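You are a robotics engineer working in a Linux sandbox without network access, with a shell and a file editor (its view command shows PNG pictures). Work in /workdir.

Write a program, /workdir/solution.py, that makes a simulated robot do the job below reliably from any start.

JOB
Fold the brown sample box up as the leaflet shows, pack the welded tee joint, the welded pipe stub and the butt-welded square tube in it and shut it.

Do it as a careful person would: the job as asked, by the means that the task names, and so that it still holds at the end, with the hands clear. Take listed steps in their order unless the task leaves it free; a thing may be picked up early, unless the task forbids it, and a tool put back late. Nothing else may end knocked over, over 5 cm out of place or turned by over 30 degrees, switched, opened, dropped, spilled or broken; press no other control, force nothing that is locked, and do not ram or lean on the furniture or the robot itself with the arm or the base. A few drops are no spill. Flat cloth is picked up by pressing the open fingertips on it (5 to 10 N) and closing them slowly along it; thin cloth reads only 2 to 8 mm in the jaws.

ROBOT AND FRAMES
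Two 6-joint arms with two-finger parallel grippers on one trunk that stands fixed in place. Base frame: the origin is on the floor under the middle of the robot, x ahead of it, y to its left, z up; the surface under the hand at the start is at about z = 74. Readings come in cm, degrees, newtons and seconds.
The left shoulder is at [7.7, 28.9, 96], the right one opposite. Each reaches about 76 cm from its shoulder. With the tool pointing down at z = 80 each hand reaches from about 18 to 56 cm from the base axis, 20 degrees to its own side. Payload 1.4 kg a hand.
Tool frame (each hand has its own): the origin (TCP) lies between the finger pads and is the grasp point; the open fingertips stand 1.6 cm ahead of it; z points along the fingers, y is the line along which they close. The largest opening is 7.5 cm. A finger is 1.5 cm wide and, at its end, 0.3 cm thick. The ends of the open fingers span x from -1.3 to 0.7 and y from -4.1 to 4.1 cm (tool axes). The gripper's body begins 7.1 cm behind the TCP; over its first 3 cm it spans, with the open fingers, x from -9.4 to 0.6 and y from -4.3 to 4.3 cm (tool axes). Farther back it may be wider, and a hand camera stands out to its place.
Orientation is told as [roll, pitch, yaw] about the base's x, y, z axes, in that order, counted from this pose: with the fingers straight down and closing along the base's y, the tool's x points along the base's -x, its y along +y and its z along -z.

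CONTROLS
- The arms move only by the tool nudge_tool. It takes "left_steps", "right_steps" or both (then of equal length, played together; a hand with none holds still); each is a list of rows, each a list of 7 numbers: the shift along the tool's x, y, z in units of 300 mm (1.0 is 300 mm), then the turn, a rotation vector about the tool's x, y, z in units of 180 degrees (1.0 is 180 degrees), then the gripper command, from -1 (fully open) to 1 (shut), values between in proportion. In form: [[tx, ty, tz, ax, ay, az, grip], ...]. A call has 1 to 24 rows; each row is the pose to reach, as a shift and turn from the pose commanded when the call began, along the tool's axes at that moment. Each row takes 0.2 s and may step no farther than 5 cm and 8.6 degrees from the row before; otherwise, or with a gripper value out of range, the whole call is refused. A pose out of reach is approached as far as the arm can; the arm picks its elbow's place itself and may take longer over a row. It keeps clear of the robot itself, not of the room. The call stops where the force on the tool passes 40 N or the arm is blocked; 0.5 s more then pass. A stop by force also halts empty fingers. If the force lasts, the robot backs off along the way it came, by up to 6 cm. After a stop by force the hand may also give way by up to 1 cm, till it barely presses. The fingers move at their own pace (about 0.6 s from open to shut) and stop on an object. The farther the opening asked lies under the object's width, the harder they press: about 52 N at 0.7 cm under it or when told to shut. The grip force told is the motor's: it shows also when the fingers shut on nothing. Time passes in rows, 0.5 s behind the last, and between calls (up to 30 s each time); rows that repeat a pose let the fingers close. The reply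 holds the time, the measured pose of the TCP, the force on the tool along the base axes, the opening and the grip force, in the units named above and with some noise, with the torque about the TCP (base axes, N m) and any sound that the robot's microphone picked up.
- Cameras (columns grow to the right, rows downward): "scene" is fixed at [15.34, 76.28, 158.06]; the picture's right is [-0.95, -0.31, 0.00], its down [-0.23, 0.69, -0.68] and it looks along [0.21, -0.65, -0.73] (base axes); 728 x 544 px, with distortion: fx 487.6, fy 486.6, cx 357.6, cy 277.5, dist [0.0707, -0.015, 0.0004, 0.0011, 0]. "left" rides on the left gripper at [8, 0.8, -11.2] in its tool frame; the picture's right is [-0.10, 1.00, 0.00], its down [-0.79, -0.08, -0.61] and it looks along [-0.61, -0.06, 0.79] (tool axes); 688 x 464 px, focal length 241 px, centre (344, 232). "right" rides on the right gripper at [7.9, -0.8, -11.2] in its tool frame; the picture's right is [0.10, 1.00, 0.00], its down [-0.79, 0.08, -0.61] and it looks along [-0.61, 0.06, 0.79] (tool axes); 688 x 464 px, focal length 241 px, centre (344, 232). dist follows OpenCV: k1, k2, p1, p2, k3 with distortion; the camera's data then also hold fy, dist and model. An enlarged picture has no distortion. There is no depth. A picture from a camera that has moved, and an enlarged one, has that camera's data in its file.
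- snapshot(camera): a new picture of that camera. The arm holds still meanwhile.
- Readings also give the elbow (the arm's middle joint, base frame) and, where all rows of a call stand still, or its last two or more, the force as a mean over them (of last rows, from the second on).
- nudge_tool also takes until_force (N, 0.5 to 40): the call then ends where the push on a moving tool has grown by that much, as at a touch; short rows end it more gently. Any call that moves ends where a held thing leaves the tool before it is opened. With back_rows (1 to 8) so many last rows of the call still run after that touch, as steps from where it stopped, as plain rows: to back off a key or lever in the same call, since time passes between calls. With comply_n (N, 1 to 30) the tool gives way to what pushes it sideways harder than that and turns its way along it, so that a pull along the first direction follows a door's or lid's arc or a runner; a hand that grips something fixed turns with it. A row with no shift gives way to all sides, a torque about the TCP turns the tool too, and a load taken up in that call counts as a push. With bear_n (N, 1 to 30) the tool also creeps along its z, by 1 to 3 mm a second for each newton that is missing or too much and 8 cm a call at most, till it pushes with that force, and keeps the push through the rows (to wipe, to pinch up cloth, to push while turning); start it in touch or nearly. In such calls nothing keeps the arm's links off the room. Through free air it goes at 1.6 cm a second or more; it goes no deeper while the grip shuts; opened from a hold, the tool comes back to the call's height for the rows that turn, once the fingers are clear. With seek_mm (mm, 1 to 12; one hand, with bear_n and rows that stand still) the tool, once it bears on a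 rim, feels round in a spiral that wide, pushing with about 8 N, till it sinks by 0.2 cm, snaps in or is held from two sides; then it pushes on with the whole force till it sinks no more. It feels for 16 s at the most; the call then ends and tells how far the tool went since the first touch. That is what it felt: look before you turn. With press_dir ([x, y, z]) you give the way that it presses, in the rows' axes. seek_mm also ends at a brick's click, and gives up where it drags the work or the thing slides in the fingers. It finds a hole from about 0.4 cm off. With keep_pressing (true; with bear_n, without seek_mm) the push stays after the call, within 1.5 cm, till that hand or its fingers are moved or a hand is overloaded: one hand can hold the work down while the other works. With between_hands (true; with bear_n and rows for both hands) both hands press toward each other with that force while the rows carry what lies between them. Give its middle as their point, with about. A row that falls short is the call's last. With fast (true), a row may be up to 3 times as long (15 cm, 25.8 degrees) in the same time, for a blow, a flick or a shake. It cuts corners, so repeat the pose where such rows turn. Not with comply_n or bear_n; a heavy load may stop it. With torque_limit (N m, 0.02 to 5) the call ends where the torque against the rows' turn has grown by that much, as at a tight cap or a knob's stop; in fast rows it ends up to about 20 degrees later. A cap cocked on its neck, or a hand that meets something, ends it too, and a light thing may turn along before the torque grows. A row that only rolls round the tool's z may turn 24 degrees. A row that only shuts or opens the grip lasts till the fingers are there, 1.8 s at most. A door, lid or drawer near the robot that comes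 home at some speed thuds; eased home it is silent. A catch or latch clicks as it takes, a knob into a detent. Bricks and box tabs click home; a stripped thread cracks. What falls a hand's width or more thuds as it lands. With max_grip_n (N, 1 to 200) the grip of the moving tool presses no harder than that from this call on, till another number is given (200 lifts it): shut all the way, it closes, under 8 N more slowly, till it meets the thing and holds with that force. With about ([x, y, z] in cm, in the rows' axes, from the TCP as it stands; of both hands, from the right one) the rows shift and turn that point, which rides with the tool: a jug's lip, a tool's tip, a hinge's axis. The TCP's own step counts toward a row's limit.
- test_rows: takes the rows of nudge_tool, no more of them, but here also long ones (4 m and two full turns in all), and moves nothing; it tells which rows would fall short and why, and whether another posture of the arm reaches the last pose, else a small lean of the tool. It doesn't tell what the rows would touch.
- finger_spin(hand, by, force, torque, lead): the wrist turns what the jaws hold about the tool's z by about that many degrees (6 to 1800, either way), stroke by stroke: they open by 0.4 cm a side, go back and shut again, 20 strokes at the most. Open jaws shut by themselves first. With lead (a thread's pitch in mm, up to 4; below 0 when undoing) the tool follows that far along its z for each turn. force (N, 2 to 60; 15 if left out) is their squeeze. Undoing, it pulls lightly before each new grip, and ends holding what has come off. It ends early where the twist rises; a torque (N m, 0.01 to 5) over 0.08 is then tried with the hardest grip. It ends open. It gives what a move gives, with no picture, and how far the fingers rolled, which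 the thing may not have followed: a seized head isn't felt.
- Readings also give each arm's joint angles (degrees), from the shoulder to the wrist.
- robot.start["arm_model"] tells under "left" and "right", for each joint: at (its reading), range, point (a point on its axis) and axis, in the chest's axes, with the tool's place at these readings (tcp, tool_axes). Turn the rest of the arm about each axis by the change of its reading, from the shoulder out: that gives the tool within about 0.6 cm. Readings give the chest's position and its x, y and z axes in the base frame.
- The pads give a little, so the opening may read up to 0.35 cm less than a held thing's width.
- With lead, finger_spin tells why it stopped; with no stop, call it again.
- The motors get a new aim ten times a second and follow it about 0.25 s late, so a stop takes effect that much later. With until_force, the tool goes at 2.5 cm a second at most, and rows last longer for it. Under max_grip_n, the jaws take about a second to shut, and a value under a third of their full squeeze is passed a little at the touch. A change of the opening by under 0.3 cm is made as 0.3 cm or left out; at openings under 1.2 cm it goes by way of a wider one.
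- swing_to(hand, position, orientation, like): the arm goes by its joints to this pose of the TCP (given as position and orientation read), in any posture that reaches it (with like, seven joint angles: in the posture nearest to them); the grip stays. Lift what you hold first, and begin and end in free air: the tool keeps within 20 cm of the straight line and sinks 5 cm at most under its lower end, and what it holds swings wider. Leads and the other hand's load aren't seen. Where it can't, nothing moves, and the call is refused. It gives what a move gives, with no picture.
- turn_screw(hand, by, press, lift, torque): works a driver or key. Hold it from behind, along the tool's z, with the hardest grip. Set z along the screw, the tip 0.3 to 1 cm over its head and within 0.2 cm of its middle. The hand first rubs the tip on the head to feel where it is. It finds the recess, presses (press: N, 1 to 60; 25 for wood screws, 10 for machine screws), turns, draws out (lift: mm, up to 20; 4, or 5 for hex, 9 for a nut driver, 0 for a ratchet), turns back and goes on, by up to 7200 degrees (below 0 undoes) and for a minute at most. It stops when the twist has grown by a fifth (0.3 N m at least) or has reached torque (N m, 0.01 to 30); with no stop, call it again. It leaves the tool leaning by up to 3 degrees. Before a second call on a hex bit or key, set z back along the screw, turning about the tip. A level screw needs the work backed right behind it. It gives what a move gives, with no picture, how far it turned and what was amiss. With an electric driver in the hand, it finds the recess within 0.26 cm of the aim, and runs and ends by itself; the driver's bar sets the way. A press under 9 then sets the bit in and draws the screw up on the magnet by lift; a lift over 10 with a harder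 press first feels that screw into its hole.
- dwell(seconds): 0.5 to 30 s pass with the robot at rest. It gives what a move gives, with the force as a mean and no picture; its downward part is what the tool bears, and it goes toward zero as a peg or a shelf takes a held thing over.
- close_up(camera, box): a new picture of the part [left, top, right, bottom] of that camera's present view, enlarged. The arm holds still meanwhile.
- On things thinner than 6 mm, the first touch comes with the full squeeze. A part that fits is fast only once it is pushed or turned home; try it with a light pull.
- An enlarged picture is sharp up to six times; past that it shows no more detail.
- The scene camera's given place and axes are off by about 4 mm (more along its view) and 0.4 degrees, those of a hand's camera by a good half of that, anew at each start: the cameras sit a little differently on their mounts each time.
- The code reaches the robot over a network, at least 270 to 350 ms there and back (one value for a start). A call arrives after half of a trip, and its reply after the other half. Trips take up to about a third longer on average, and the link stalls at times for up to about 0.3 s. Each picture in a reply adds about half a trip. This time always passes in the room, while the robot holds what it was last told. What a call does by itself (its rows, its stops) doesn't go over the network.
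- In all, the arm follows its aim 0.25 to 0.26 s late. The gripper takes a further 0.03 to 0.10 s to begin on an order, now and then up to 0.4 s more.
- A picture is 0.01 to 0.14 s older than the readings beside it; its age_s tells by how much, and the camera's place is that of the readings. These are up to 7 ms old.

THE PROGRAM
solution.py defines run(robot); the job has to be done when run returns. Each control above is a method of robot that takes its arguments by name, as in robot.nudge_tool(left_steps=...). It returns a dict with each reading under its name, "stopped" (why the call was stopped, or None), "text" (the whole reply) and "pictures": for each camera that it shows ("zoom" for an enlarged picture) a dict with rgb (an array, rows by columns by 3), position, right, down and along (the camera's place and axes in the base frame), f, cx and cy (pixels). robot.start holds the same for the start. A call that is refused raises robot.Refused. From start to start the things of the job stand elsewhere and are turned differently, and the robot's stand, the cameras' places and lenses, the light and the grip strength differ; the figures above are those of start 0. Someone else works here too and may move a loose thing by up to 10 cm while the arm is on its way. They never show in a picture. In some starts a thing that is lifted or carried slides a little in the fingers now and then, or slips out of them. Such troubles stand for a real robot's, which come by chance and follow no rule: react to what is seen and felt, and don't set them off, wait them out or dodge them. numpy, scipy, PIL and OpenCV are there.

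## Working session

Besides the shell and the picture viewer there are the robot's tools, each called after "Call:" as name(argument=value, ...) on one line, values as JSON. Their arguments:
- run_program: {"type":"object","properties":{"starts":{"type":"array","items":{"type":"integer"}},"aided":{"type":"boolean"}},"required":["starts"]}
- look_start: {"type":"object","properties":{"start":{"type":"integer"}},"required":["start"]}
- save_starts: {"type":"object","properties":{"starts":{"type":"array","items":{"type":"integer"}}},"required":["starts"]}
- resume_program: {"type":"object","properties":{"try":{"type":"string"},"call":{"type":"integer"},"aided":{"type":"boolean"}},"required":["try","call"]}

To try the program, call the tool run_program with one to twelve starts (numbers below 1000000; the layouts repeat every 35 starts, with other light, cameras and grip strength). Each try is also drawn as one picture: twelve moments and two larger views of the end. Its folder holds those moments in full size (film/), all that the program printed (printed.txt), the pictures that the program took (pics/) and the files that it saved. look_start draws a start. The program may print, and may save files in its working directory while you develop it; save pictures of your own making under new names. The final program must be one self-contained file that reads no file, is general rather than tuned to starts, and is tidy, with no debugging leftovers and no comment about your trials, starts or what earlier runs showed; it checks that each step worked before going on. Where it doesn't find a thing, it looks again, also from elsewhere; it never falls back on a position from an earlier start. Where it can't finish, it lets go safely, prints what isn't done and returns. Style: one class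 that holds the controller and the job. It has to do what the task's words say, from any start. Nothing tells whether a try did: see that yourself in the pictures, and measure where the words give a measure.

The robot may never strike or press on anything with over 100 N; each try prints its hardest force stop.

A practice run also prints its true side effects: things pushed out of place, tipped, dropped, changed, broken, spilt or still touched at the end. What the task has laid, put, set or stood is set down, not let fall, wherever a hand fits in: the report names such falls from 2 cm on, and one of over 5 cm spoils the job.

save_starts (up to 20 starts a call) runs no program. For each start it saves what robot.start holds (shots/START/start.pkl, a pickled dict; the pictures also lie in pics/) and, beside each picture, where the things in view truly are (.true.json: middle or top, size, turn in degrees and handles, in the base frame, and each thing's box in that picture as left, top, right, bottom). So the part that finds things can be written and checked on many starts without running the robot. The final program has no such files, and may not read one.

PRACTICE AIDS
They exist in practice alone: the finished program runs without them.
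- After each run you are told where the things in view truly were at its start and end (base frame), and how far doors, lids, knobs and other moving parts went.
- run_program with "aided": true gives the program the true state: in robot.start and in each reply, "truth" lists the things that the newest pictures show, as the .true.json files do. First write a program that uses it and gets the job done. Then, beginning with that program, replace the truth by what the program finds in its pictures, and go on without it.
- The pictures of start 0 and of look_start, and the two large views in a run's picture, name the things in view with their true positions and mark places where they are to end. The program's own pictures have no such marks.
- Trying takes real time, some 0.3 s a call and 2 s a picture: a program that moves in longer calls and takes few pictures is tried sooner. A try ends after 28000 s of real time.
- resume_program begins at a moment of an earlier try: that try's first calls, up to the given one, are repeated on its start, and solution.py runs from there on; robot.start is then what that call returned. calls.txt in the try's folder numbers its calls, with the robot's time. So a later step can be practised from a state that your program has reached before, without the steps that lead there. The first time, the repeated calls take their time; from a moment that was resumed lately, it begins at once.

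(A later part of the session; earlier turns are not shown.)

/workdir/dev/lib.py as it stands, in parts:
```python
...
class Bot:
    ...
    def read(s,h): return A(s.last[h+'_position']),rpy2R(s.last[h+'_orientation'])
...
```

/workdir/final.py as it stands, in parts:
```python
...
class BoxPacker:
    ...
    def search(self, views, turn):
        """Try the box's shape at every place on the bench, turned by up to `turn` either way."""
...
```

```bash
cd /workdir && python3 - <<'E'
import glob,re
rows=[]
for f in sorted(glob.glob('runs/*/printed.txt')):
    if int(f[5:8])<88: continue
    L=open(f).read().split('\n'); ch=''
    for i,l in enumerate(L):
        if '] chose' in l: ch=re.search(r"\(.*?\)",l).group(0) if '(' in l else ''
        m=re.match(r'\[(\d+)\] grabbed w([\d.]+) g(\d+) F\[(.*?)\] ([\d.]+)',l)
        if m:
            st=[x[x.index('row'):][:45] for x in L[max(0,i-2):i] if x.startswith('STOPPED')]
            rows.append((ch.split(',')[0][2:-1],float(m.group(5)),f[5:-12],ch[ch.find(','):],m.group(2),'|'.join(s.replace('(left hand): ','') for s in st)))
for r in sorted(rows): print(*r)
E
ls runs/107_start134/pics | grep png | awk -F_ '$1>425 && $1<500' | tr '\n' ' '; sed -n '440,456p' runs/107_start134/calls.txt
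```

```text
left lid wing 0.78 092_start48 , -1.5, -1, 120) 0.00 
left lid wing 0.99 099_start88 , -1.5, -1, 120) 0.32 
left lid wing 0.99 107_start134 , -1.5, -1, 120) 0.24 
left lid wing 1.0 092_start67 , -1.5, 1, 146) 0.25 
left lid wing 1.03 101_start63 , -1.5, -1, 120) 0.24 
left lid wing 1.06 106_start126 , 1.5, -1, 120) 0.24 
left lid wing 1.08 107_start115 , -1.5, -1, 120) 0.25 
left lid wing 1.12 106_start113 , -1.5, 1, 120) 0.25 
left lid wing 1.14 092_start48 , 1.5, 1, 120) 0.22 
left lid wing 1.2 101_start41 , -1.5, 1, 120) 0.24 
left lid wing 1.23 107_start108 , -1.5, -1, 120) 0.26 
left lid wing 1.29 099_start70 , -1.5, 1, 120) 0.28 
left lid wing 1.31 092_start39 , 1.5, 1, 120) 0.74 
left lid wing 1.41 092_start62 , -1.5, -1, 120) 0.22 
left lid wing 1.41 099_start102 , 1.5, 1, 146) 0.27 
left lid wing 1.47 106_start107 , -1.5, -1, 120) 0.21 
left lid wing 1.48 106_start121 , -1.5, -1, 120) 0.20 
left lid wing 1.52 090_start27 , -1.5, -1, 120) 0.21 
left lid wing 1.52 099_start75 , 1.5, 1, 120) 0.52 
left lid wing 1.58 106_start107 , 1.5, -1, 120) 2.99 row 7 the held thing left the to|row 2 the force on the tool pass
left lid wing 1.62 107_start129 , 1.5, -1, 120) 3.02 row 6 the force on the tool pass
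left lid wing 1.65 107_start129 , -1.5, 1, 120) 0.42 
left lid wing 1.67 101_start47 , 1.5, -1, 120) 0.70 
left lid wing 1.75 101_start36 , -1.5, -1, 120) 0.41 
left lid wing 1.81 107_start129 , -1.5, -1, 120) 3.36 row 5 the force on the tool pass
left side 1.07 092_start62 , 0, 1, 120) 0.37 
left side 1.07 107_start108 , 0, -1, 120) 0.26 
left side 1.12 107_start115 , -5, 1, 120) 0.00 row 6 the held thing left the to
left side 1.13 101_start41 , 0, 1, 120) 0.29 
left side 1.14 101_start63 , 0, -1, 120) 0.21 
left side 1.18 101_start36 , 0, 1, 120) 0.24 
left side 1.24 106_start113 , 0, 1, 120) 0.25 
left side 1.27 107_start115 , 0, 1, 120) 5.12 row 3 the force on the tool pass
left side 1.29 092_start67 , 0, 1, 143) 0.63 
left side 1.33 099_start102 , 0, 1, 143) 0.26 
left side 1.35 106_start107 , -5, -1, 120) 0.39 
left side 1.37 107_start129 , -5, 1, 120) 0.30 
left side 1.49 092_start39 , -5, -1, 120) 0.29 
left side 1.61 107_start134 , 0, 1, 120) 0.60 
left side 1.65 107_start115 , 5, 1, 120) 0.71 
left side 1.79 099_start70 , 5, 1, 120) 0.42 
left side 1.82 099_start88 , 0, 1, 120) 0.25 
left side 1.87 106_start126 , 5, 1, 120) 0.32 
left side 1.91 101_start47 , 0, 1, 120) 0.62 
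left side 1.97 099_start75 , 5, 1, 120) 0.20 
left side 2.03 106_start121 , 5, 1, 120) 0.40 
left side 2.06 107_start115 , 0, 1, 120) 4.94 row 3 the force on the tool pass
left side 2.21 092_start48 , 5, 1, 120) 0.68 
lid flap 0.96 092_start39 , 0, -1, 122) 0.34 
lid flap 0.98 107_start134 , 0, -1, 130) 0.60 
lid flap 1.02 101_start47 , 0, -1, 130) 0.22 
lid flap 1.07 099_start102 , 3, 1, 130) 0.70 
lid flap 1.08 106_start107 , 0, -1, 130) 0.37 
lid flap 1.09 107_start115 , 0, -1, 130) 0.27 
lid flap 1.13 106_start121 , 0, -1, 130) 0.44 
lid flap 1.14 101_start36 , 0, -1, 130) 0.24 
lid flap 1.2 107_start129 , 0, -1, 130) 0.45 
lid flap 1.21 107_start108 , 0, -1, 130) 0.18 
lid flap 1.22 101_start41 , 3, -1, 130) 0.64 
lid flap 1.23 106_start113 , 3, -1, 130) 0.65 
lid flap 1.25 106_start126 , 3, -1, 130) 0.24 
lid flap 1.26 099_start75 , 0, -1, 130) 0.72 
lid flap 1.28 092_start48 , 0, -1, 122) 0.43 
lid flap 1.31 090_start27 , 0, -1, 120) 0.25 
lid flap 1.33 092_start67 , 0, 1, 122) 0.23 
lid flap 1.35 099_start70 , 0, -1, 130) 0.20 
lid flap 1.36 099_start88 , 3, -1, 130) 0.67 
lid flap 1.43 101_start63 , 0, -1, 130) 0.72 
lid flap 1.49 092_start62 , 0, -1, 122) 0.31 
right lid wing 0.92 092_start39 , -1.5, -1, 146) 0.00 
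right lid wing 0.94 107_start129 , 1.5, 1, 120) 0.30 
right lid wing 0.96 092_start67 , 1.5, 1, 120) 0.32 
right lid wing 1.0 101_start41 , 1.5, -1, 146) 0.21 
right lid wing 1.02 099_start70 , -1.5, -1, 146) 0.22 
right lid wing 1.02 106_start113 , 1.5, -1, 146) 0.32 
right lid wing 1.04 092_start62 , -1.5, 1, 146) 0.47 
right lid wing 1.06 099_start102 , 1.5, 1, 120) 0.38 
right lid wing 1.09 101_start63 , -1.5, 1, 146) 0.21 
right lid wing 1.11 106_start121 , -1.5, 1, 146) 0.22 
right lid wing 1.13 092_start39 , -1.5, -1, 146) 0.25 
right lid wing 1.13 099_start88 , -1.5, 1, 146) 0.22 
right lid wing 1.14 101_start47 , -1.5, -1, 146) 0.22 
right lid wing 1.22 107_start115 , 1.5, 1, 120) 0.46 
right lid wing 1.25 090_start27 , -1.5, 1, 146) 0.47 
right lid wing 1.27 101_start36 , -1.5, 1, 146) 0.43 
right lid wing 1.33 092_start48 , -1.5, 1, 146) 0.22 
right lid wing 1.36 106_start107 , 1.5, 1, 146) 0.25 
right lid wing 1.44 107_start134 , 1.5, 1, 120) 0.20 row 15 the held thing left the t
right lid wing 1.46 099_start75 , -1.5, 1, 146) 0.28 
right lid wing 1.53 107_start108 , -1.5, 1, 120) 0.26 
right lid wing 1.54 106_start126 , -1.5, -1, 146) 0.28 
right side 0.98 107_start115 , 0, 1, 147) 0.23 
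right side 1.09 099_start75 , 5, -1, 143) 0.36 
right side 1.1 106_start121 , 0, -1, 147) 4.77 row 5 the force on the tool pass
right side 1.12 092_start48 , 5, -1, 143) 0.43 
right side 1.15 107_start129 , 0, -1, 143) 0.38 
right side 1.21 101_start47 , 0, 1, 143) 0.33 
right side 1.22 099_start102 , 0, 1, 120) 0.63 
right side 1.25 092_start67 , 0, 1, 120) 0.48 
right side 1.25 107_start108 , 0, 1, 147) 0.33 
right side 1.3 107_start134 , 5, -1, 147) 0.24 
right side 1.31 106_start121 , 5, -1, 143) 0.26 
right side 1.37 106_start126 , -5, 1, 147) 0.40 
right side 1.41 101_start41 , 0, 1, 143) 0.22 
right side 1.49 106_start113 , 0, 1, 147) 0.65 
right side 1.57 099_start88 , -5, 1, 143) 0.32 
right side 1.58 101_start63 , 0, -1, 143) 0.36 
right side 1.6 092_start62 , -5, 1, 143) 0.31 
right side 1.71 101_start36 , 5, -1, 143) 0.53 
right side 1.75 092_start39 , 0, 1, 143) 0.25 
right side 1.81 106_start107 , 0, -1, 143) 0.32 
right side 2.06 099_start70 , 0, -1, 143) 0.20 
433_zoom.png 434_left.png 436_zoom.png 437_left.png 444_zoom.png 445_left.png 449_zoom.png 450_right.png 456_zoom.png 457_left.png 466_zoom.png 467_left.png 472_zoom.png 473_right.png 480_zoom.png 481_left.png 491_zoom.png 492_left.png 496_right.png 440 1210.2 s close_up
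441 1210.7 s snapshot
442 1218.4 s nudge_tool
443 1219.7 s nudge_tool
444 1225.2 s nudge_tool
445 1225.6 s snapshot
446 1227.7 s nudge_tool
447 1229.2 s nudge_tool
448 1234.9 s nudge_tool
449 1236.0 s nudge_tool
450 1236.3 s close_up
451 1236.8 s snapshot
452 1237.7 s close_up
453 1244.2 s nudge_tool
454 1245.3 s nudge_tool
455 1245.7 s snapshot
456 1247.7 s nudge_tool
```

```bash
cd /workdir; ls; wc -l src/*.py; grep -n "def " src/*.py | head -200
```

```text
dev
final.py
pics
runs
shots
solution.py
src
src_old13
src_old14
src_old15
src_old16
src_old17
src_old9
start0
summ.py
   199 src/a_head.py
   257 src/b_arm.py
   322 src/c_see.py
   149 src/d_find.py
   105 src/d_room.py
   180 src/e_fold.py
   144 src/f_plan.py
   239 src/g_steps.py
   145 src/h_lid.py
   165 src/i_pack.py
   106 src/j_job.py
  2011 total
src/a_head.py:36:def vec(*values):
src/a_head.py:40:def unit(v):
src/a_head.py:44:def cos(angle):
src/a_head.py:48:def sin(angle):
src/a_head.py:52:def tan(angle):
src/a_head.py:56:def atan2(y, x):
src/a_head.py:60:def wrap(angle, period=360):
src/a_head.py:64:def rot(axis, angle=1.):
src/a_head.py:69:def rotvec(R):
src/a_head.py:73:def tool_axes(z, x):
src/a_head.py:80:def steps(a, b, size):
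src/a_head.py:85:def through(*corners, size=8):
src/a_head.py:92:def blank_panels():
src/a_head.py:94:    def both(half):
src/a_head.py:97:    def flip(outline, su, sv=1):
src/a_head.py:121:def prism(outline, height):
src/a_head.py:125:def slab(length, width, height):
src/a_head.py:176:    def __init__(self, robot):
src/b_arm.py:4:    def joints_for(hand, p, R):
src/b_arm.py:27:    def pose_for(hand, q):
src/b_arm.py:42:    def reading(self, hand):
src/b_arm.py:47:    def truly(self, hand, p, R, state=None):
src/b_arm.py:53:    def tool(self, hand):
src/b_arm.py:56:    def point(self, hand, at=TIP):
src/b_arm.py:60:    def width(self, hand):
src/b_arm.py:63:    def aim(self, hand, point, R, at=TIP, push=None):
src/b_arm.py:77:    def in_range(self, hand, q):
src/b_arm.py:81:    def shifted(self, hand, shift):
src/b_arm.py:86:    def ease(self, hand, points, R, parts):
src/b_arm.py:101:    def beside(part, points):
src/b_arm.py:106:    def clearance(self, points, parts=None, berth=0):
src/b_arm.py:115:    def body(self, hand, p, R, width):
src/b_arm.py:136:    def gap(a, b):
src/b_arm.py:142:    def call(self, name, **arguments):
src/b_arm.py:149:    def rows(self, hand, way, step, turn):
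src/b_arm.py:163:    def move(self, ways, step=3., turn=7., hold=0, **options):
src/b_arm.py:192:    def set_jaws(self, hand, width, hold=3, **options):
src/b_arm.py:195:    def parked(self, hand):
src/b_arm.py:198:    def park(self, hand):
src/b_arm.py:202:    def route(self, hand, goal, detour, floor):
src/b_arm.py:208:        def rise(pose):
src/b_arm.py:214:        def joints(pose, lift):
src/b_arm.py:225:    def travel(self, hand, goal, width=None, floor=6):
src/b_arm.py:247:    def astray(self, hand):
src/b_arm.py:252:    def settle(self, hand, goal):
src/c_see.py:4:    def border(name):
src/c_see.py:11:    def within(self, panel, uv):
src/c_see.py:16:    def hangs_on(name, ancestor):
src/c_see.py:21:    def edge_samples(self):
src/c_see.py:38:    def frames(self, state=None):
src/c_see.py:51:    def on(self, name, u, v, w=0.):
src/c_see.py:56:    def corners(self, state=None):
src/c_see.py:60:    def rim(self):
src/c_see.py:64:    def angle(self, name):
src/c_see.py:67:    def expect(self, index, spread, value=None):
src/c_see.py:75:    def moved(self, by, creases=None):
src/c_see.py:81:    def crossings(self, frames, eye, points):
src/c_see.py:94:    def camera_axes(picture):
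src/c_see.py:97:    def camera(self, view, state=None):
src/c_see.py:117:    def twist(axis, through):
src/c_see.py:121:    def free_twists(self, axes, centre):
src/c_see.py:125:    def project(cam, points):
src/c_see.py:137:    def rays(cam, pixels):
src/c_see.py:144:    def ground(self, cam, pixels, z=TABLE):
src/c_see.py:149:    def sample(image, pixels):
src/c_see.py:153:    def clear_of_arms(self, cam):
src/c_see.py:169:    def view(self, name, picture):
src/c_see.py:186:    def snapshot(self, name):
src/c_see.py:189:    def close_up(self, points, margin=15):
src/c_see.py:199:    def placed(self, frames, edges, eye):
src/c_see.py:217:    def visible_edges(self, cam, frames, edges):
src/c_see.py:241:    def evidence(self, cam, pixels, normals, thick, on_card, offsets, sure):
src/c_see.py:243:        def line(image, shift):
src/c_see.py:255:    def slopes(self, cam, frames, edges, points, normals):
src/c_see.py:269:    def fit(self, view, state, covariance, samples):
src/c_see.py:277:        def model():
src/c_see.py:310:    def outline(self, cam, frames, shrink=1):
src/d_find.py:3:    def find_fingertips(self, view):
src/d_find.py:35:    def top_view(self, cam, image, z=TABLE):
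src/d_find.py:45:    def silhouette(self, cam, yaw):
src/d_find.py:55:    def search(self, views, turn):
src/d_find.py:70:    def absorb(self, view, samples):
src/d_find.py:78:    def find_blank(self, views):
src/d_find.py:82:    def support(self, cams, state, samples):
src/d_find.py:92:    def scan(self, cams, spreads, samples):
src/d_find.py:103:    def track(self, views):
src/d_find.py:108:        def carried(names):
src/d_find.py:128:    def look(self, hand):
src/d_find.py:142:    def approach(self, hand, goal, width=None, floor=6):
src/d_room.py:3:    def sample_mask(self, cam, kind, pose, window):
src/d_room.py:16:    def fit_sample(self, cam, steel, window, own):
src/d_room.py:22:        def overlap(kind, pose):
src/d_room.py:35:    def fit_pair(self, cam, steel, window, patch):
src/d_room.py:37:        def best(fits):
src/d_room.py:40:        def leftover(part):
src/d_room.py:53:    def find_samples(self, view):
src/d_room.py:84:    def map_bench(self, views):
src/e_fold.py:3:    def flap(self, name, offset, camera):
src/e_fold.py:11:        def way(angle):
src/e_fold.py:14:        def axes(angle, lean=0):
src/e_fold.py:17:        def pad(width):
src/e_fold.py:24:    def touch_down(self, hand, point, R, at, push, load_at=None):
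src/e_fold.py:31:    def straddle(self, hand, flap, angle, inset, push):
src/e_fold.py:43:    def break_crease(self, hand, flap, angle, inset, roll, grip, push=22):
src/e_fold.py:62:    def grab(self, hand, flap, angle, push=18):
src/e_fold.py:67:        def edge(a):
src/e_fold.py:83:    def swing(self, hand, flap, lap, angles):
src/e_fold.py:88:    def press_over(self, hand, flap, angle, wait, roll=30, push=20):
src/e_fold.py:107:    def let_go(self, hand, width=3., back=5.):
src/e_fold.py:113:    def hold_down(self, hand, spot, R, push, width=0):
src/e_fold.py:121:    def lift_off(self, hand, up=6):
src/e_fold.py:126:    def bent(self, angles):
src/e_fold.py:133:    def grip(name, uv, out, camera, lean=0):
src/e_fold.py:139:    def edge_grip(self, place, lap, lean=0):
src/e_fold.py:146:    def slope(self, place):
src/e_fold.py:152:    def holds_card(self, hand):
src/e_fold.py:155:    def gripped(self, grip, state=None):
src/e_fold.py:161:    def pinch(self, hand, grip, angles, width=4.):
src/e_fold.py:163:        def ends():
src/e_fold.py:176:    def carry(self, hand, grip, states, push=1.5):
src/f_plan.py:3:    def displaced(self, places, points, axes=None):
src/f_plan.py:10:    def footing(self, places):
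src/f_plan.py:16:    def free_places(self):
src/f_plan.py:24:        def room(places):
src/f_plan.py:31:    def cost(self, option):
src/f_plan.py:35:    def rate(self, option, places):
src/f_plan.py:41:    def bodies(self, option, place):
src/f_plan.py:43:        def body(point, axes):
src/f_plan.py:50:    def best(self, places, costs, role, helper=None):
src/f_plan.py:74:    def choose(self, role, helper=None):
src/f_plan.py:95:    def ways_to_hold(self, hand, v, leans):
src/f_plan.py:105:    def ways_to_slide(self):
src/f_plan.py:117:    def slide_box(self, goal):
src/g_steps.py:3:    def ways_to_lift(self, name, tops):
src/g_steps.py:14:    def loosen(self, hand, place, slope, inset, roll):
src/g_steps.py:28:    def fold_flap(self, names, upright, tops, wait):
src/g_steps.py:52:    def fold_ear(self, names, top, wait):
src/g_steps.py:54:        def ways():
src/g_steps.py:64:        def twist(start, end, push):
src/g_steps.py:79:    def front_hand(self):
src/g_steps.py:82:    def curl(self):
src/g_steps.py:85:    def front_edge(self, flap, wall, curl):
src/g_steps.py:89:    def lift_path(self, place, wall0, curl0):
src/g_steps.py:100:    def roll_path(self, place, rows):
src/g_steps.py:106:    def commands(self, hand, path):
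src/g_steps.py:110:    def poses(path):
src/g_steps.py:113:    def choose_for_front(self):
src/g_steps.py:115:        def ways():
src/g_steps.py:125:    def fold_front(self):
src/g_steps.py:139:    def raise_front(self, hand, place):
src/g_steps.py:159:    def creep(self, hand, path, out=0 * Z):
src/g_steps.py:176:    def roll_front(self, hand, place):
src/g_steps.py:191:    def drag_inner_wall(self, hand, flap):
src/g_steps.py:193:        def squeeze(widths, height, grip, push):
src/g_steps.py:206:    def press_wall_top(self, hand, top, R):
src/g_steps.py:215:    def latch_front(self, hand, place, aid):
src/h_lid.py:4:    def lid_opening(self):
src/h_lid.py:7:    def lift_lid(self):
src/h_lid.py:9:        def states(wing, walls):
src/h_lid.py:12:        def ways():
src/h_lid.py:33:    def raise_back(self):
src/h_lid.py:50:    def ways_astride_lid(self, helped, alone):
src/h_lid.py:57:    def lid_path(self, place, corners):
src/h_lid.py:71:    def push_corners(self):
src/h_lid.py:80:    def pinch_corners(self):
src/h_lid.py:85:    def follow_lid(self, hand, place, corners):
src/h_lid.py:89:    def push_lid(self, hand, place):
src/h_lid.py:96:    def ways_to_block(self):
src/h_lid.py:105:    def tuck_flap(self):
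src/h_lid.py:107:        def ways():
src/h_lid.py:132:    def shut_lid(self):
src/i_pack.py:4:    def in_box_axes(self, centre):
src/i_pack.py:7:    def see_samples(self, view, expected=None):
src/i_pack.py:9:        def unclaimed(part, others):
src/i_pack.py:12:        def elsewhere(part):
src/i_pack.py:33:    def loose_samples(self):
src/i_pack.py:35:        def missing():
src/i_pack.py:52:    def ways_to_take(self, kind, leans):
src/i_pack.py:67:    def leaning(heading, along):
src/i_pack.py:70:    def best_here(self, ways):
src/i_pack.py:74:    def pick_up(self, kind, leans):
src/i_pack.py:105:    def put_down(self, hand, kind, p, R):
src/i_pack.py:115:    def samples_in_the_way(self):
src/i_pack.py:118:    def move_aside(self, kinds):
src/i_pack.py:120:        def ways():
src/i_pack.py:137:    def pack(self, kinds):
src/i_pack.py:141:        def room(spot):
src/i_pack.py:144:        def ways():
src/i_pack.py:151:        def handy(kind):
src/j_job.py:4:    def get_bearings(self):
src/j_job.py:17:    def withdraw(self):
src/j_job.py:36:    def achieve(self, task, left_to_do, action, creases=(), needed=True):
src/j_job.py:64:    def short_of(self, least):
src/j_job.py:68:    def fold(self, task, least, action, needed=True):
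src/j_job.py:72:    def pair(name, value):
src/j_job.py:75:    def steps_of_job(self):
src/j_job.py:96:    def run(self):
```

```bash
cd /workdir; cat src/a_head.py src/i_pack.py
```

```text
"""Fold a flat mailer box, pack three welded samples in it and shut it.

Lengths are in cm, angles in degrees, forces in N. The box's own axes are u
(from its left side to its right side) and v (from its front towards the lid).
"""
from collections import Counter
from itertools import product
from types import SimpleNamespace

import cv2
import numpy as np
from scipy.ndimage import distance_transform_edt, gaussian_filter, map_coordinates, maximum_filter
from scipy.spatial.transform import Rotation

HANDS = ('left', 'right')
OTHER = {'left': 'right', 'right': 'left'}
SIGN = {'left': 1, 'right': -1}
X, Y, Z = np.eye(3)
DOWN = np.diag([-1., 1., -1.])            # tool axes at roll, pitch and yaw 0
TIP = np.array([0, 0, 1.6])               # fingertips in the tool frame
PAD = np.array([-.3, 0, 1.6])             # middle of their ends
OPEN = 7.5
ATTEMPTS = 7                              # at one task, without getting on
TABLE, CARD = 74., .3
PLAN_CORNER, PLAN_SIZE = (5, -55), (80, 130)               # the part of the bench that is mapped

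UPPER_ARM, FOREARM = 26.4, np.hypot(24.5, 6)
JOINT_RANGE = np.array([[-148, 173], [-88, 118], [2, 175], [-88, 88], [2, 178], [-118, 118.]])
PARKED = {'left': (-118, -20, 100, 80, 90, 0), 'right': (0, -20, 100, 80, 90, 0)}
HULL = np.array([[-.3, 3, 1, 1], [-.3, -3, 1, 1], [0, 3.2, -8.4, 1.4], [0, -3.2, -8.4, 1.4],
                 [-8.3, 3.2, -8, 1.6], [-8.3, -3.2, -8, 1.6], [8.6, 0, -12, 2.4],
                 [-4.4, 0, -16.6, 4.5]])                   # balls (x, y, z, radius) round a hand
JOINT_STIFFNESS = np.array([80, 80, 80, 10, 10, 10.])      # N m per radian


def vec(*values):
    return np.array(values, float)


def unit(v):
    return np.asarray(v, float) / np.linalg.norm(v)


def cos(angle):
    return np.cos(np.radians(angle))


def sin(angle):
    return np.sin(np.radians(angle))


def tan(angle):
    return np.tan(np.radians(angle))


def atan2(y, x):
    return np.degrees(np.arctan2(y, x))


def wrap(angle, period=360):
    return (angle + period / 2) % period - period / 2


def rot(axis, angle=1.):
    """Rotation by the vector axis * angle."""
    return cv2.Rodrigues(np.radians(np.asarray(axis, float) * angle))[0]


def rotvec(R):
    return Rotation.from_matrix(R).as_rotvec(degrees=True)


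def tool_axes(z, x):
    """Tool orientation with the fingers along z and the camera towards x."""
    z = unit(z)
    x = unit(x - (x @ z) * z)
    return np.stack([x, np.cross(z, x), z], 1)


def steps(a, b, size):
    """Evenly spaced values after a, up to and with b."""
    return np.linspace(a, b, int(abs(b - a) / size) + 2)[1:]


def through(*corners, size=8):
    """Tuples that lead from corner to corner, with no value changing by more than `size`."""
    corners = np.array(corners, float)
    return [a + (b - a) * t for a, b in zip(corners, corners[1:])
            for t in steps(0, 1, size / max(size, abs(b - a).max()))]


def blank_panels():
    """The die cut: name -> (parent, point on the crease, outward direction, outline)."""
    def both(half):
        return half + [(-u, v) for u, v in half[::-1]]

    def flip(outline, su, sv=1):
        return [(su * u, sv * v) for u, v in outline]

    side = [(10.15, -8.45), (15.45, -8.45), (15.45, 8.45), (10.15, 8.45)]
    ear = [(10.5, 8.32), (15.3, 8.32), (15.3, 12.3), (14.35, 14.3), (10.5, 14.3)]
    wing = [(9.7, 14.5), (10.7, 14.8), (11.55, 15.4), (12.4, 16.3), (13.25, 17.6),
            (14.2, 19.6), (14.2, 27.9), (9.7, 29.55)]
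    panels = {
        'base': (None, (0, 0), (0, 0), both([(10.15, -8.65), (10.15, 8.65)])),
        'front wall': ('base', (0, -8.65), (0, -1), both([(10.2, -14.), (10.2, -8.65)])),
        'wall top': ('front wall', (0, -13.96), (0, -1), both([(9.85, -14.64), (9.85, -13.96)])),
        'inner wall': ('wall top', (0, -14.64), (0, -1), both([(9.6, -19.8), (9.85, -14.64)])),
        'back wall': ('base', (0, 8.65), (0, 1), both([(10.2, 8.65), (10.2, 14.)])),
        'lid': ('back wall', (0, 13.96), (0, 1), both([(9.7, 13.96), (9.7, 30.28)])),
        'lid flap': ('lid', (0, 30.28), (0, 1), both([(9.15, 30.28), (8.1, 34.8)]))}
    for name, su in (('left', -1), ('right', 1)):
        panels[f'{name} side'] = ('base', (su * 10.15, 0), (su, 0), flip(side, su))
        for end, sv in (('front', -1), ('back', 1)):
            panels[f'{name} {end} ear'] = (f'{name} side', (su * 12.9, sv * 8.32), (0, sv),
                                           flip(ear, su, sv))
        panels[f'{name} lid wing'] = ('lid', (su * 9.7, 23.7), (su, 0), flip(wing, su))
    return panels


def prism(outline, height):
    return np.array([(x, y, z) for x, y in outline for z in (0, height)])


def slab(length, width, height):
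    return prism(product((-length / 2, length / 2), (-width / 2, width / 2)), height)


# Convex covers of a gripper's body, and of a finger (y counts from its pad).
PALM = prism(product((-9.4, .9), (-4.6, 4.6)), -3.2) - 5.9 * Z
FINGER = np.array([(x, y, z) for z, xs, ys in ((1.7, (-1.2, .7), (-.1, .5)), (-5.7, (-8, .9), (-.1, 2.9)),
                                               (-7.5, (-8, .9), (-.1, 2.9))) for x in xs for y in ys])
# The samples as convex pieces, lying along x.
SAMPLES = {'tee joint': [slab(7, 4.4, .5), slab(7, .5, 2.7)],
           'pipe stub': [slab(4.6, 4.6, .5), prism([(1.5 * cos(a), 1.5 * sin(a)) for a in range(0, 360, 30)], 2.7)],
           'square tube': [slab(8, 2.5, 2.5)]}
OPENINGS = {'tee joint': 4, 'pipe stub': 5.6, 'square tube': 5.1}     # of the jaws that go round them
LANES = {'tee joint': -5.7, 'pipe stub': 0, 'square tube': 5.7}        # where they lie in the box (u)
PANELS = blank_panels()
NAMES = list(PANELS)
PARENTS = np.array([NAMES.index(PANELS[name][0] or name) for name in NAMES])
# Flaps that are taken by their edge: their length, and where along the crease that can be done.
FLAPS = {'left side': (5.3, (-5, 0, 5)), 'right side': (5.3, (-5, 0, 5)),
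         'left lid wing': (4.5, (-1.5, 1.5)), 'right lid wing': (4.5, (-1.5, 1.5)),
         'lid flap': (4.52, (-3, 0, 3)), 'wall top': (5.84, (3.3,))}

# The way of the finger that rolls the front in: its tip's distance inside the front crease and
# height over it, the tool's angle, the opening, and the push inward and down.
ROLL = [(0, 9.3, 72, 4.5, 2, 0), (1.3, 9.2, 72, 5, 2.5, 1), (2.4, 8.6, 72, 5, 2, 3), (2.9, 7.8, 72, 5.2, 1.5, 4),
        (2.9, 6.8, 72, 5.2, -.5, 6), (2.8, 5.8, 74, 5, -1, 7), (2.8, 4.8, 78, 4.6, -1, 8), (2.9, 3.6, 84, 4, 0, 8),
        (3, 2.4, 90, 3.6, 0, 8), (2.9, 1.3, 92, 3.5, 0, 6)]

# Corners (see lid_path) of the ways that pinch the lid's flap in, lower the lid with it, and press the lid down.
PINCH = [(90, 22, 2.5, 0, 75, OPEN, 3, 1), (90, 22, 2.5, 0, 50, OPEN, 3, 1), (90, 22, 4.5, 0, 49, 7.1, 3, 2),
         (90, 22, 4.5, 0, 53, 6.5, 3, 3), (90, 22, 4.5, 0, 58, 5.9, 3, 4), (90, 22, 4.5, 0, 63, 5.1, 3, 5),
         (90, 22, 4.5, 0, 68, 3.9, 3, 5)]
LOWER = [(90, 45, 4.5, 0, 90, 3.9, 2.5, 3.5), (90, 62, 4.5, 0, 106, 3.9, 2.5, 2), (90, 79, 4.5, 0, 122, 3.9, 3, 1)]
PRESS = [(90, 82, 4, 0, 95, 4.8, 3, 0), (90, 84, 4, 0, 85, OPEN, 3, 0), (90, 90, 4, 0, 80, OPEN, 10, 0)]

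# Layout of the estimated state: each arm's errors (6 joints, foot, camera mount),
# the scene camera's error, the box (x, y, yaw) and the angle of every crease.
ARM = {'left': np.arange(15), 'right': np.arange(15, 30)}
SCENE = np.arange(30, 36)
BOX = np.arange(36, 39)
CREASE = {name: 39 + i for i, name in enumerate(NAMES[1:])}
STATES = 39 + len(CREASE)


class Trouble(Exception):
    """An attempt at a step has to be given up."""


class BoxPacker:
    """The controller and the job."""

    def __init__(self, robot):
        self.robot = robot
        self.reply = start = robot.start
        self.command = {h: self.reading(h) for h in HANDS}
        self.jaws = {h: OPEN for h in HANDS}
        self.scene = {**start['pictures']['scene'], 'name': 'scene'}
        self.mount = {}
        for h in HANDS:
            p, R = self.command[h]
            picture = start['pictures'][h]
            self.mount[h] = (R.T @ (picture['position'] - p), R.T @ self.camera_axes(picture))
        self.state = np.zeros(STATES)
        spread = np.full(STATES, .2)
        for h in HANDS:
            spread[ARM[h]] = [.7, .7, .7, 4, 2.5, 2.5, 1.8, .8, .8, .2, .2, .2, .25, .25, .25]
        spread[SCENE] = [.4, .4, .4, .35, .35, .35]
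        self.covariance = np.diag(spread ** 2)
        self.bench_edge, self.bench_end, self.room = 15, -55, np.full(PLAN_SIZE, 50.)
        self.parts, self.packed, self.load = {}, {}, None
        self.task, self.tried, self.confused, self.clicks = 'find the box', Counter(), False, 0
        self.borders = [self.border(name) for name in NAMES]
        self.edges = self.edge_samples()
        self.carried_by = np.array([[self.hangs_on(a, b) for b in CREASE] for a in NAMES])


    # ------------------------------------------------------------------ the samples

    def in_box_axes(self, centre):
        return rot(Z, -self.state[BOX[2]])[:2, :2] @ (centre - self.state[BOX[:2]])

    def see_samples(self, view, expected=None):
        """Note the samples in a picture. One that is expected under the hand may have tipped over."""
        def unclaimed(part, others):
            return all(np.linalg.norm(part.centre - other.centre) > 3 for other in others)

        def elsewhere(part):
            return part.kind in self.parts and unclaimed(part, [self.parts[part.kind]])

        patches = [fits for fits in self.find_samples(view) if all(
            np.linalg.norm(self.in_box_axes(fits['pipe stub'].centre) - place) > 3.5 for place in self.packed.values())]
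        found = [max(fits.values(), key=lambda part: part.match) for fits in patches]
        found = {part.kind: part for part in sorted(found, key=lambda part: part.match)
                 if part.match > (.85 if elsewhere(part) else .7) and part.kind not in self.packed}
        if expected and expected not in found:
            others = [part for kind, part in (self.parts | found).items() if kind != expected]
            for part in sorted((fits[expected] for fits in patches), key=lambda part: part.match):
                below = np.linalg.norm(part.centre - self.point(view['name'])[:2]) < 12
                if below and part.match > .45 and unclaimed(part, others):
                    found[expected] = part
        self.parts = {kind: part for kind, part in self.parts.items() if unclaimed(part, found.values())}
        for kind, part in found.items():
            if (abs(self.in_box_axes(part.centre)) > [9.5, 8]).any() or self.angle('front wall') < 80:
                self.parts[kind] = part
            elif kind not in self.parts:
                self.packed[kind] = self.in_box_axes(part.centre)

    def loose_samples(self):
        """Find the samples that are not packed yet: from afar first, then from over the bench."""
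        def missing():
            return [kind for kind in SAMPLES if kind not in self.parts and kind not in self.packed]

        if not missing():
            return list(self.parts)
        for hand in HANDS:
            self.park(hand)
        self.see_samples(self.close_up(prism(product((self.bench_edge, 72), (self.bench_end + 5, 8)), 3) + TABLE * Z))
        for heading, joints in product((15, 45, -10, 70), ((12, 100, 48), (25, 85, 40), (0, 115, 57))):
            if missing():
                self.travel('right', self.pose_for('right', (heading, *joints, 90, 0))[:2], OPEN)
                self.see_samples(self.snapshot('right'))
        self.note('stock')
        if missing():
            raise Trouble(f'the {missing()[0]} is not seen')
        return list(self.parts)

    def ways_to_take(self, kind, leans):
        """The right hand's grips across a sample; the tool may lean along it and across it."""
        part, half = self.parts[kind], OPENINGS[kind] / 2
        turns = range(0, 360, 30) if kind == 'pipe stub' else (0, 180)
        for turn, (along, across) in product(turns, leans):
            heading = rot(Z, part.yaw + turn) @ X
            R = rot(heading, across) @ self.leaning(heading, along)
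            p = vec(*part.centre, TABLE + max(1.1, .25 + half * abs(sin(across))))
            fingers = p + np.outer((-1, 1), R[:, 1]) * (half + .3)
            room = min([1.5] + [self.beside(other, fingers).min()
                                for other in self.parts.values() if other is not part])
            yield SimpleNamespace(hand='right', parts=[], lean=(along, across), poses=[(p, R), (p + 7 * Z, R)],
                                  cost=np.hypot(along, 1.5 * across) / 8 + 2 * (1.5 - room), tag=(turn, along, across))

    @staticmethod
    def leaning(heading, along):
        return tool_axes(-Z * cos(along) - heading * sin(along), heading)

    def best_here(self, ways):
        score, _, way, _ = self.best(self.state[BOX][None], [0], lambda: ways)
        return score, way

    def pick_up(self, kind, leans):
        """Hover over a sample until it is seen under the fingers, and take it. Returns the way taken."""
        for _ in range(4):
            score, way = self.best_here(self.ways_to_take(kind, leans))
            if score + way.cost < -3:
                del self.parts[kind]
                raise Trouble(f'the {kind} is out of reach')
            hand, (p, R) = way.hand, way.poses[0]
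            self.park(OTHER[hand])
            self.travel(hand, self.aim(hand, p + 7 * Z, R, PAD), OPEN)
            part = self.parts.pop(kind)
            self.see_samples(self.snapshot(hand), kind)
            if kind not in self.parts:
                raise Trouble(f'the {kind} is not where it was')
            shift = self.parts[kind].centre - part.centre
            turn = wrap(self.parts[kind].yaw - part.yaw, 180) * (kind != 'pipe stub')
            self.note('hover', hand, kind, str(way.tag), shift, turn, self.parts[kind].match)
            if np.linalg.norm(shift) < 1.5 and abs(turn) < 8:
                break
        p, R = p + vec(*shift, 0), rot(Z, turn) @ R
        near = self.aim(hand, p + 2.5 * Z, R, PAD)
        self.move({hand: [(*near, OPENINGS[kind])]}, hold=2)
        self.settle(hand, near)
        self.move({hand: [self.aim(hand, p, R, PAD)]}, step=1, hold=1)
        self.set_jaws(hand, 0, max_grip_n=200); self.note('taken', hand, self.point(hand, PAD) - p)
        del self.parts[kind]
        self.load = hand, kind
        if self.width(hand) < .24:
            raise Trouble(f'the {kind} was missed')
        return way

    def put_down(self, hand, kind, p, R):
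        """Lower a sample until it rests on what is under it, and let go."""
        near = self.aim(hand, p + 1.8 * Z, R, PAD)
        self.move({hand: [near]}, step=1.5, hold=1)
        self.settle(hand, near)
        self.touch_down(hand, p, R, PAD, 4); self.note('put', hand, self.point(hand, PAD) - p)
        self.load = None
        self.let_go(hand, min(OPEN, self.width(hand) + 1.5), 7)
        self.see_samples(self.snapshot(hand), kind)

    def samples_in_the_way(self):
        return [kind for kind in self.loose_samples() if self.parts[kind].centre[1] > -15]

    def move_aside(self, kinds):
        """Lay the nearest of these samples on a free and handy spot to the right of the box."""
        def ways():
            rim = self.rim()[:, :2]
            for x, y, turn in product(np.arange(self.bench_edge + 6, 50, 3), range(-33, -16, 3), range(90, 271, 30)):
                p = vec(x, y, take.poses[0][0][2])
                R, upright = (self.leaning(rot(Z, turn) @ X, along) for along in (take.lean[0], 0))
                crowded = max(0, 7 - self.clearance(p[None])[0], 9 - np.linalg.norm(rim - p[:2], axis=1).min())
                yield SimpleNamespace(hand=take.hand, turn=turn, poses=[(p, R), (p + 5 * Z, R), (p + 7 * Z, upright)],
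                                      cost=2 * crowded + np.linalg.norm(p[:2] - (42, -26)) / 10 + abs(turn - 180) / 90)

        kind = min(kinds, key=lambda kind: self.parts[kind].centre[0])
        take = self.pick_up(kind, list(product((0, 12, 22, 32), (-30, -15, 0, 15, 30))))
        put = self.best_here(ways())[1]
        p, R = put.poses[0]
        self.travel(put.hand, self.aim(put.hand, p + 2.5 * Z, R, PAD), floor=3.5)
        self.put_down(put.hand, kind, p, R)
        self.parts.setdefault(kind, SimpleNamespace(kind=kind, centre=p[:2], yaw=put.turn))

    def pack(self, kinds):
        """Lay one of these samples lengthwise in its lane of the box, or where else there is room.

        Those that no upright hand can take are brought nearer first."""
        def room(spot):
            return min([5.3] + [np.linalg.norm((spot - place) * [1, .7]) for place in self.packed.values()])

        def ways():
            for camera, along in ((-1, 0), (1, 0), (-1, 12), (-1, 24)):
                score, _ = self.best_here(self.ways_to_take(kind, [(along, 0)]))
                R = self.leaning(camera * self.frames()[0][0] @ Y, along)
                yield SimpleNamespace(hand='right', along=along, R=R, cost=9 - score, tag=(camera, along),
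                                      poses=[(self.on('base', *spot, height), R) for height in (1.25, 9)])

        def handy(kind):
            score, way = self.best_here(self.ways_to_take(kind, [(0, 0)]))
            return score + way.cost > 3

        if not any(map(handy, kinds)):
            return self.move_aside(kinds)
        kind = max(filter(handy, kinds), key=lambda kind: self.parts[kind].centre[1])
        spot = max([vec(LANES[kind], 0)] + [vec(u, v) for v in (0, -2.5, 2.5) for u in LANES.values()], key=room)
        put = self.choose(ways)
        hand = put.hand
        self.pick_up(kind, [(put.along, 0)])
        self.approach(hand, self.aim(hand, *put.poses[1], PAD), floor=3.5)
        self.put_down(hand, kind, self.on('base', *spot, 1.25), put.R)
        if kind not in self.parts:
            self.packed.setdefault(kind, spot)
```

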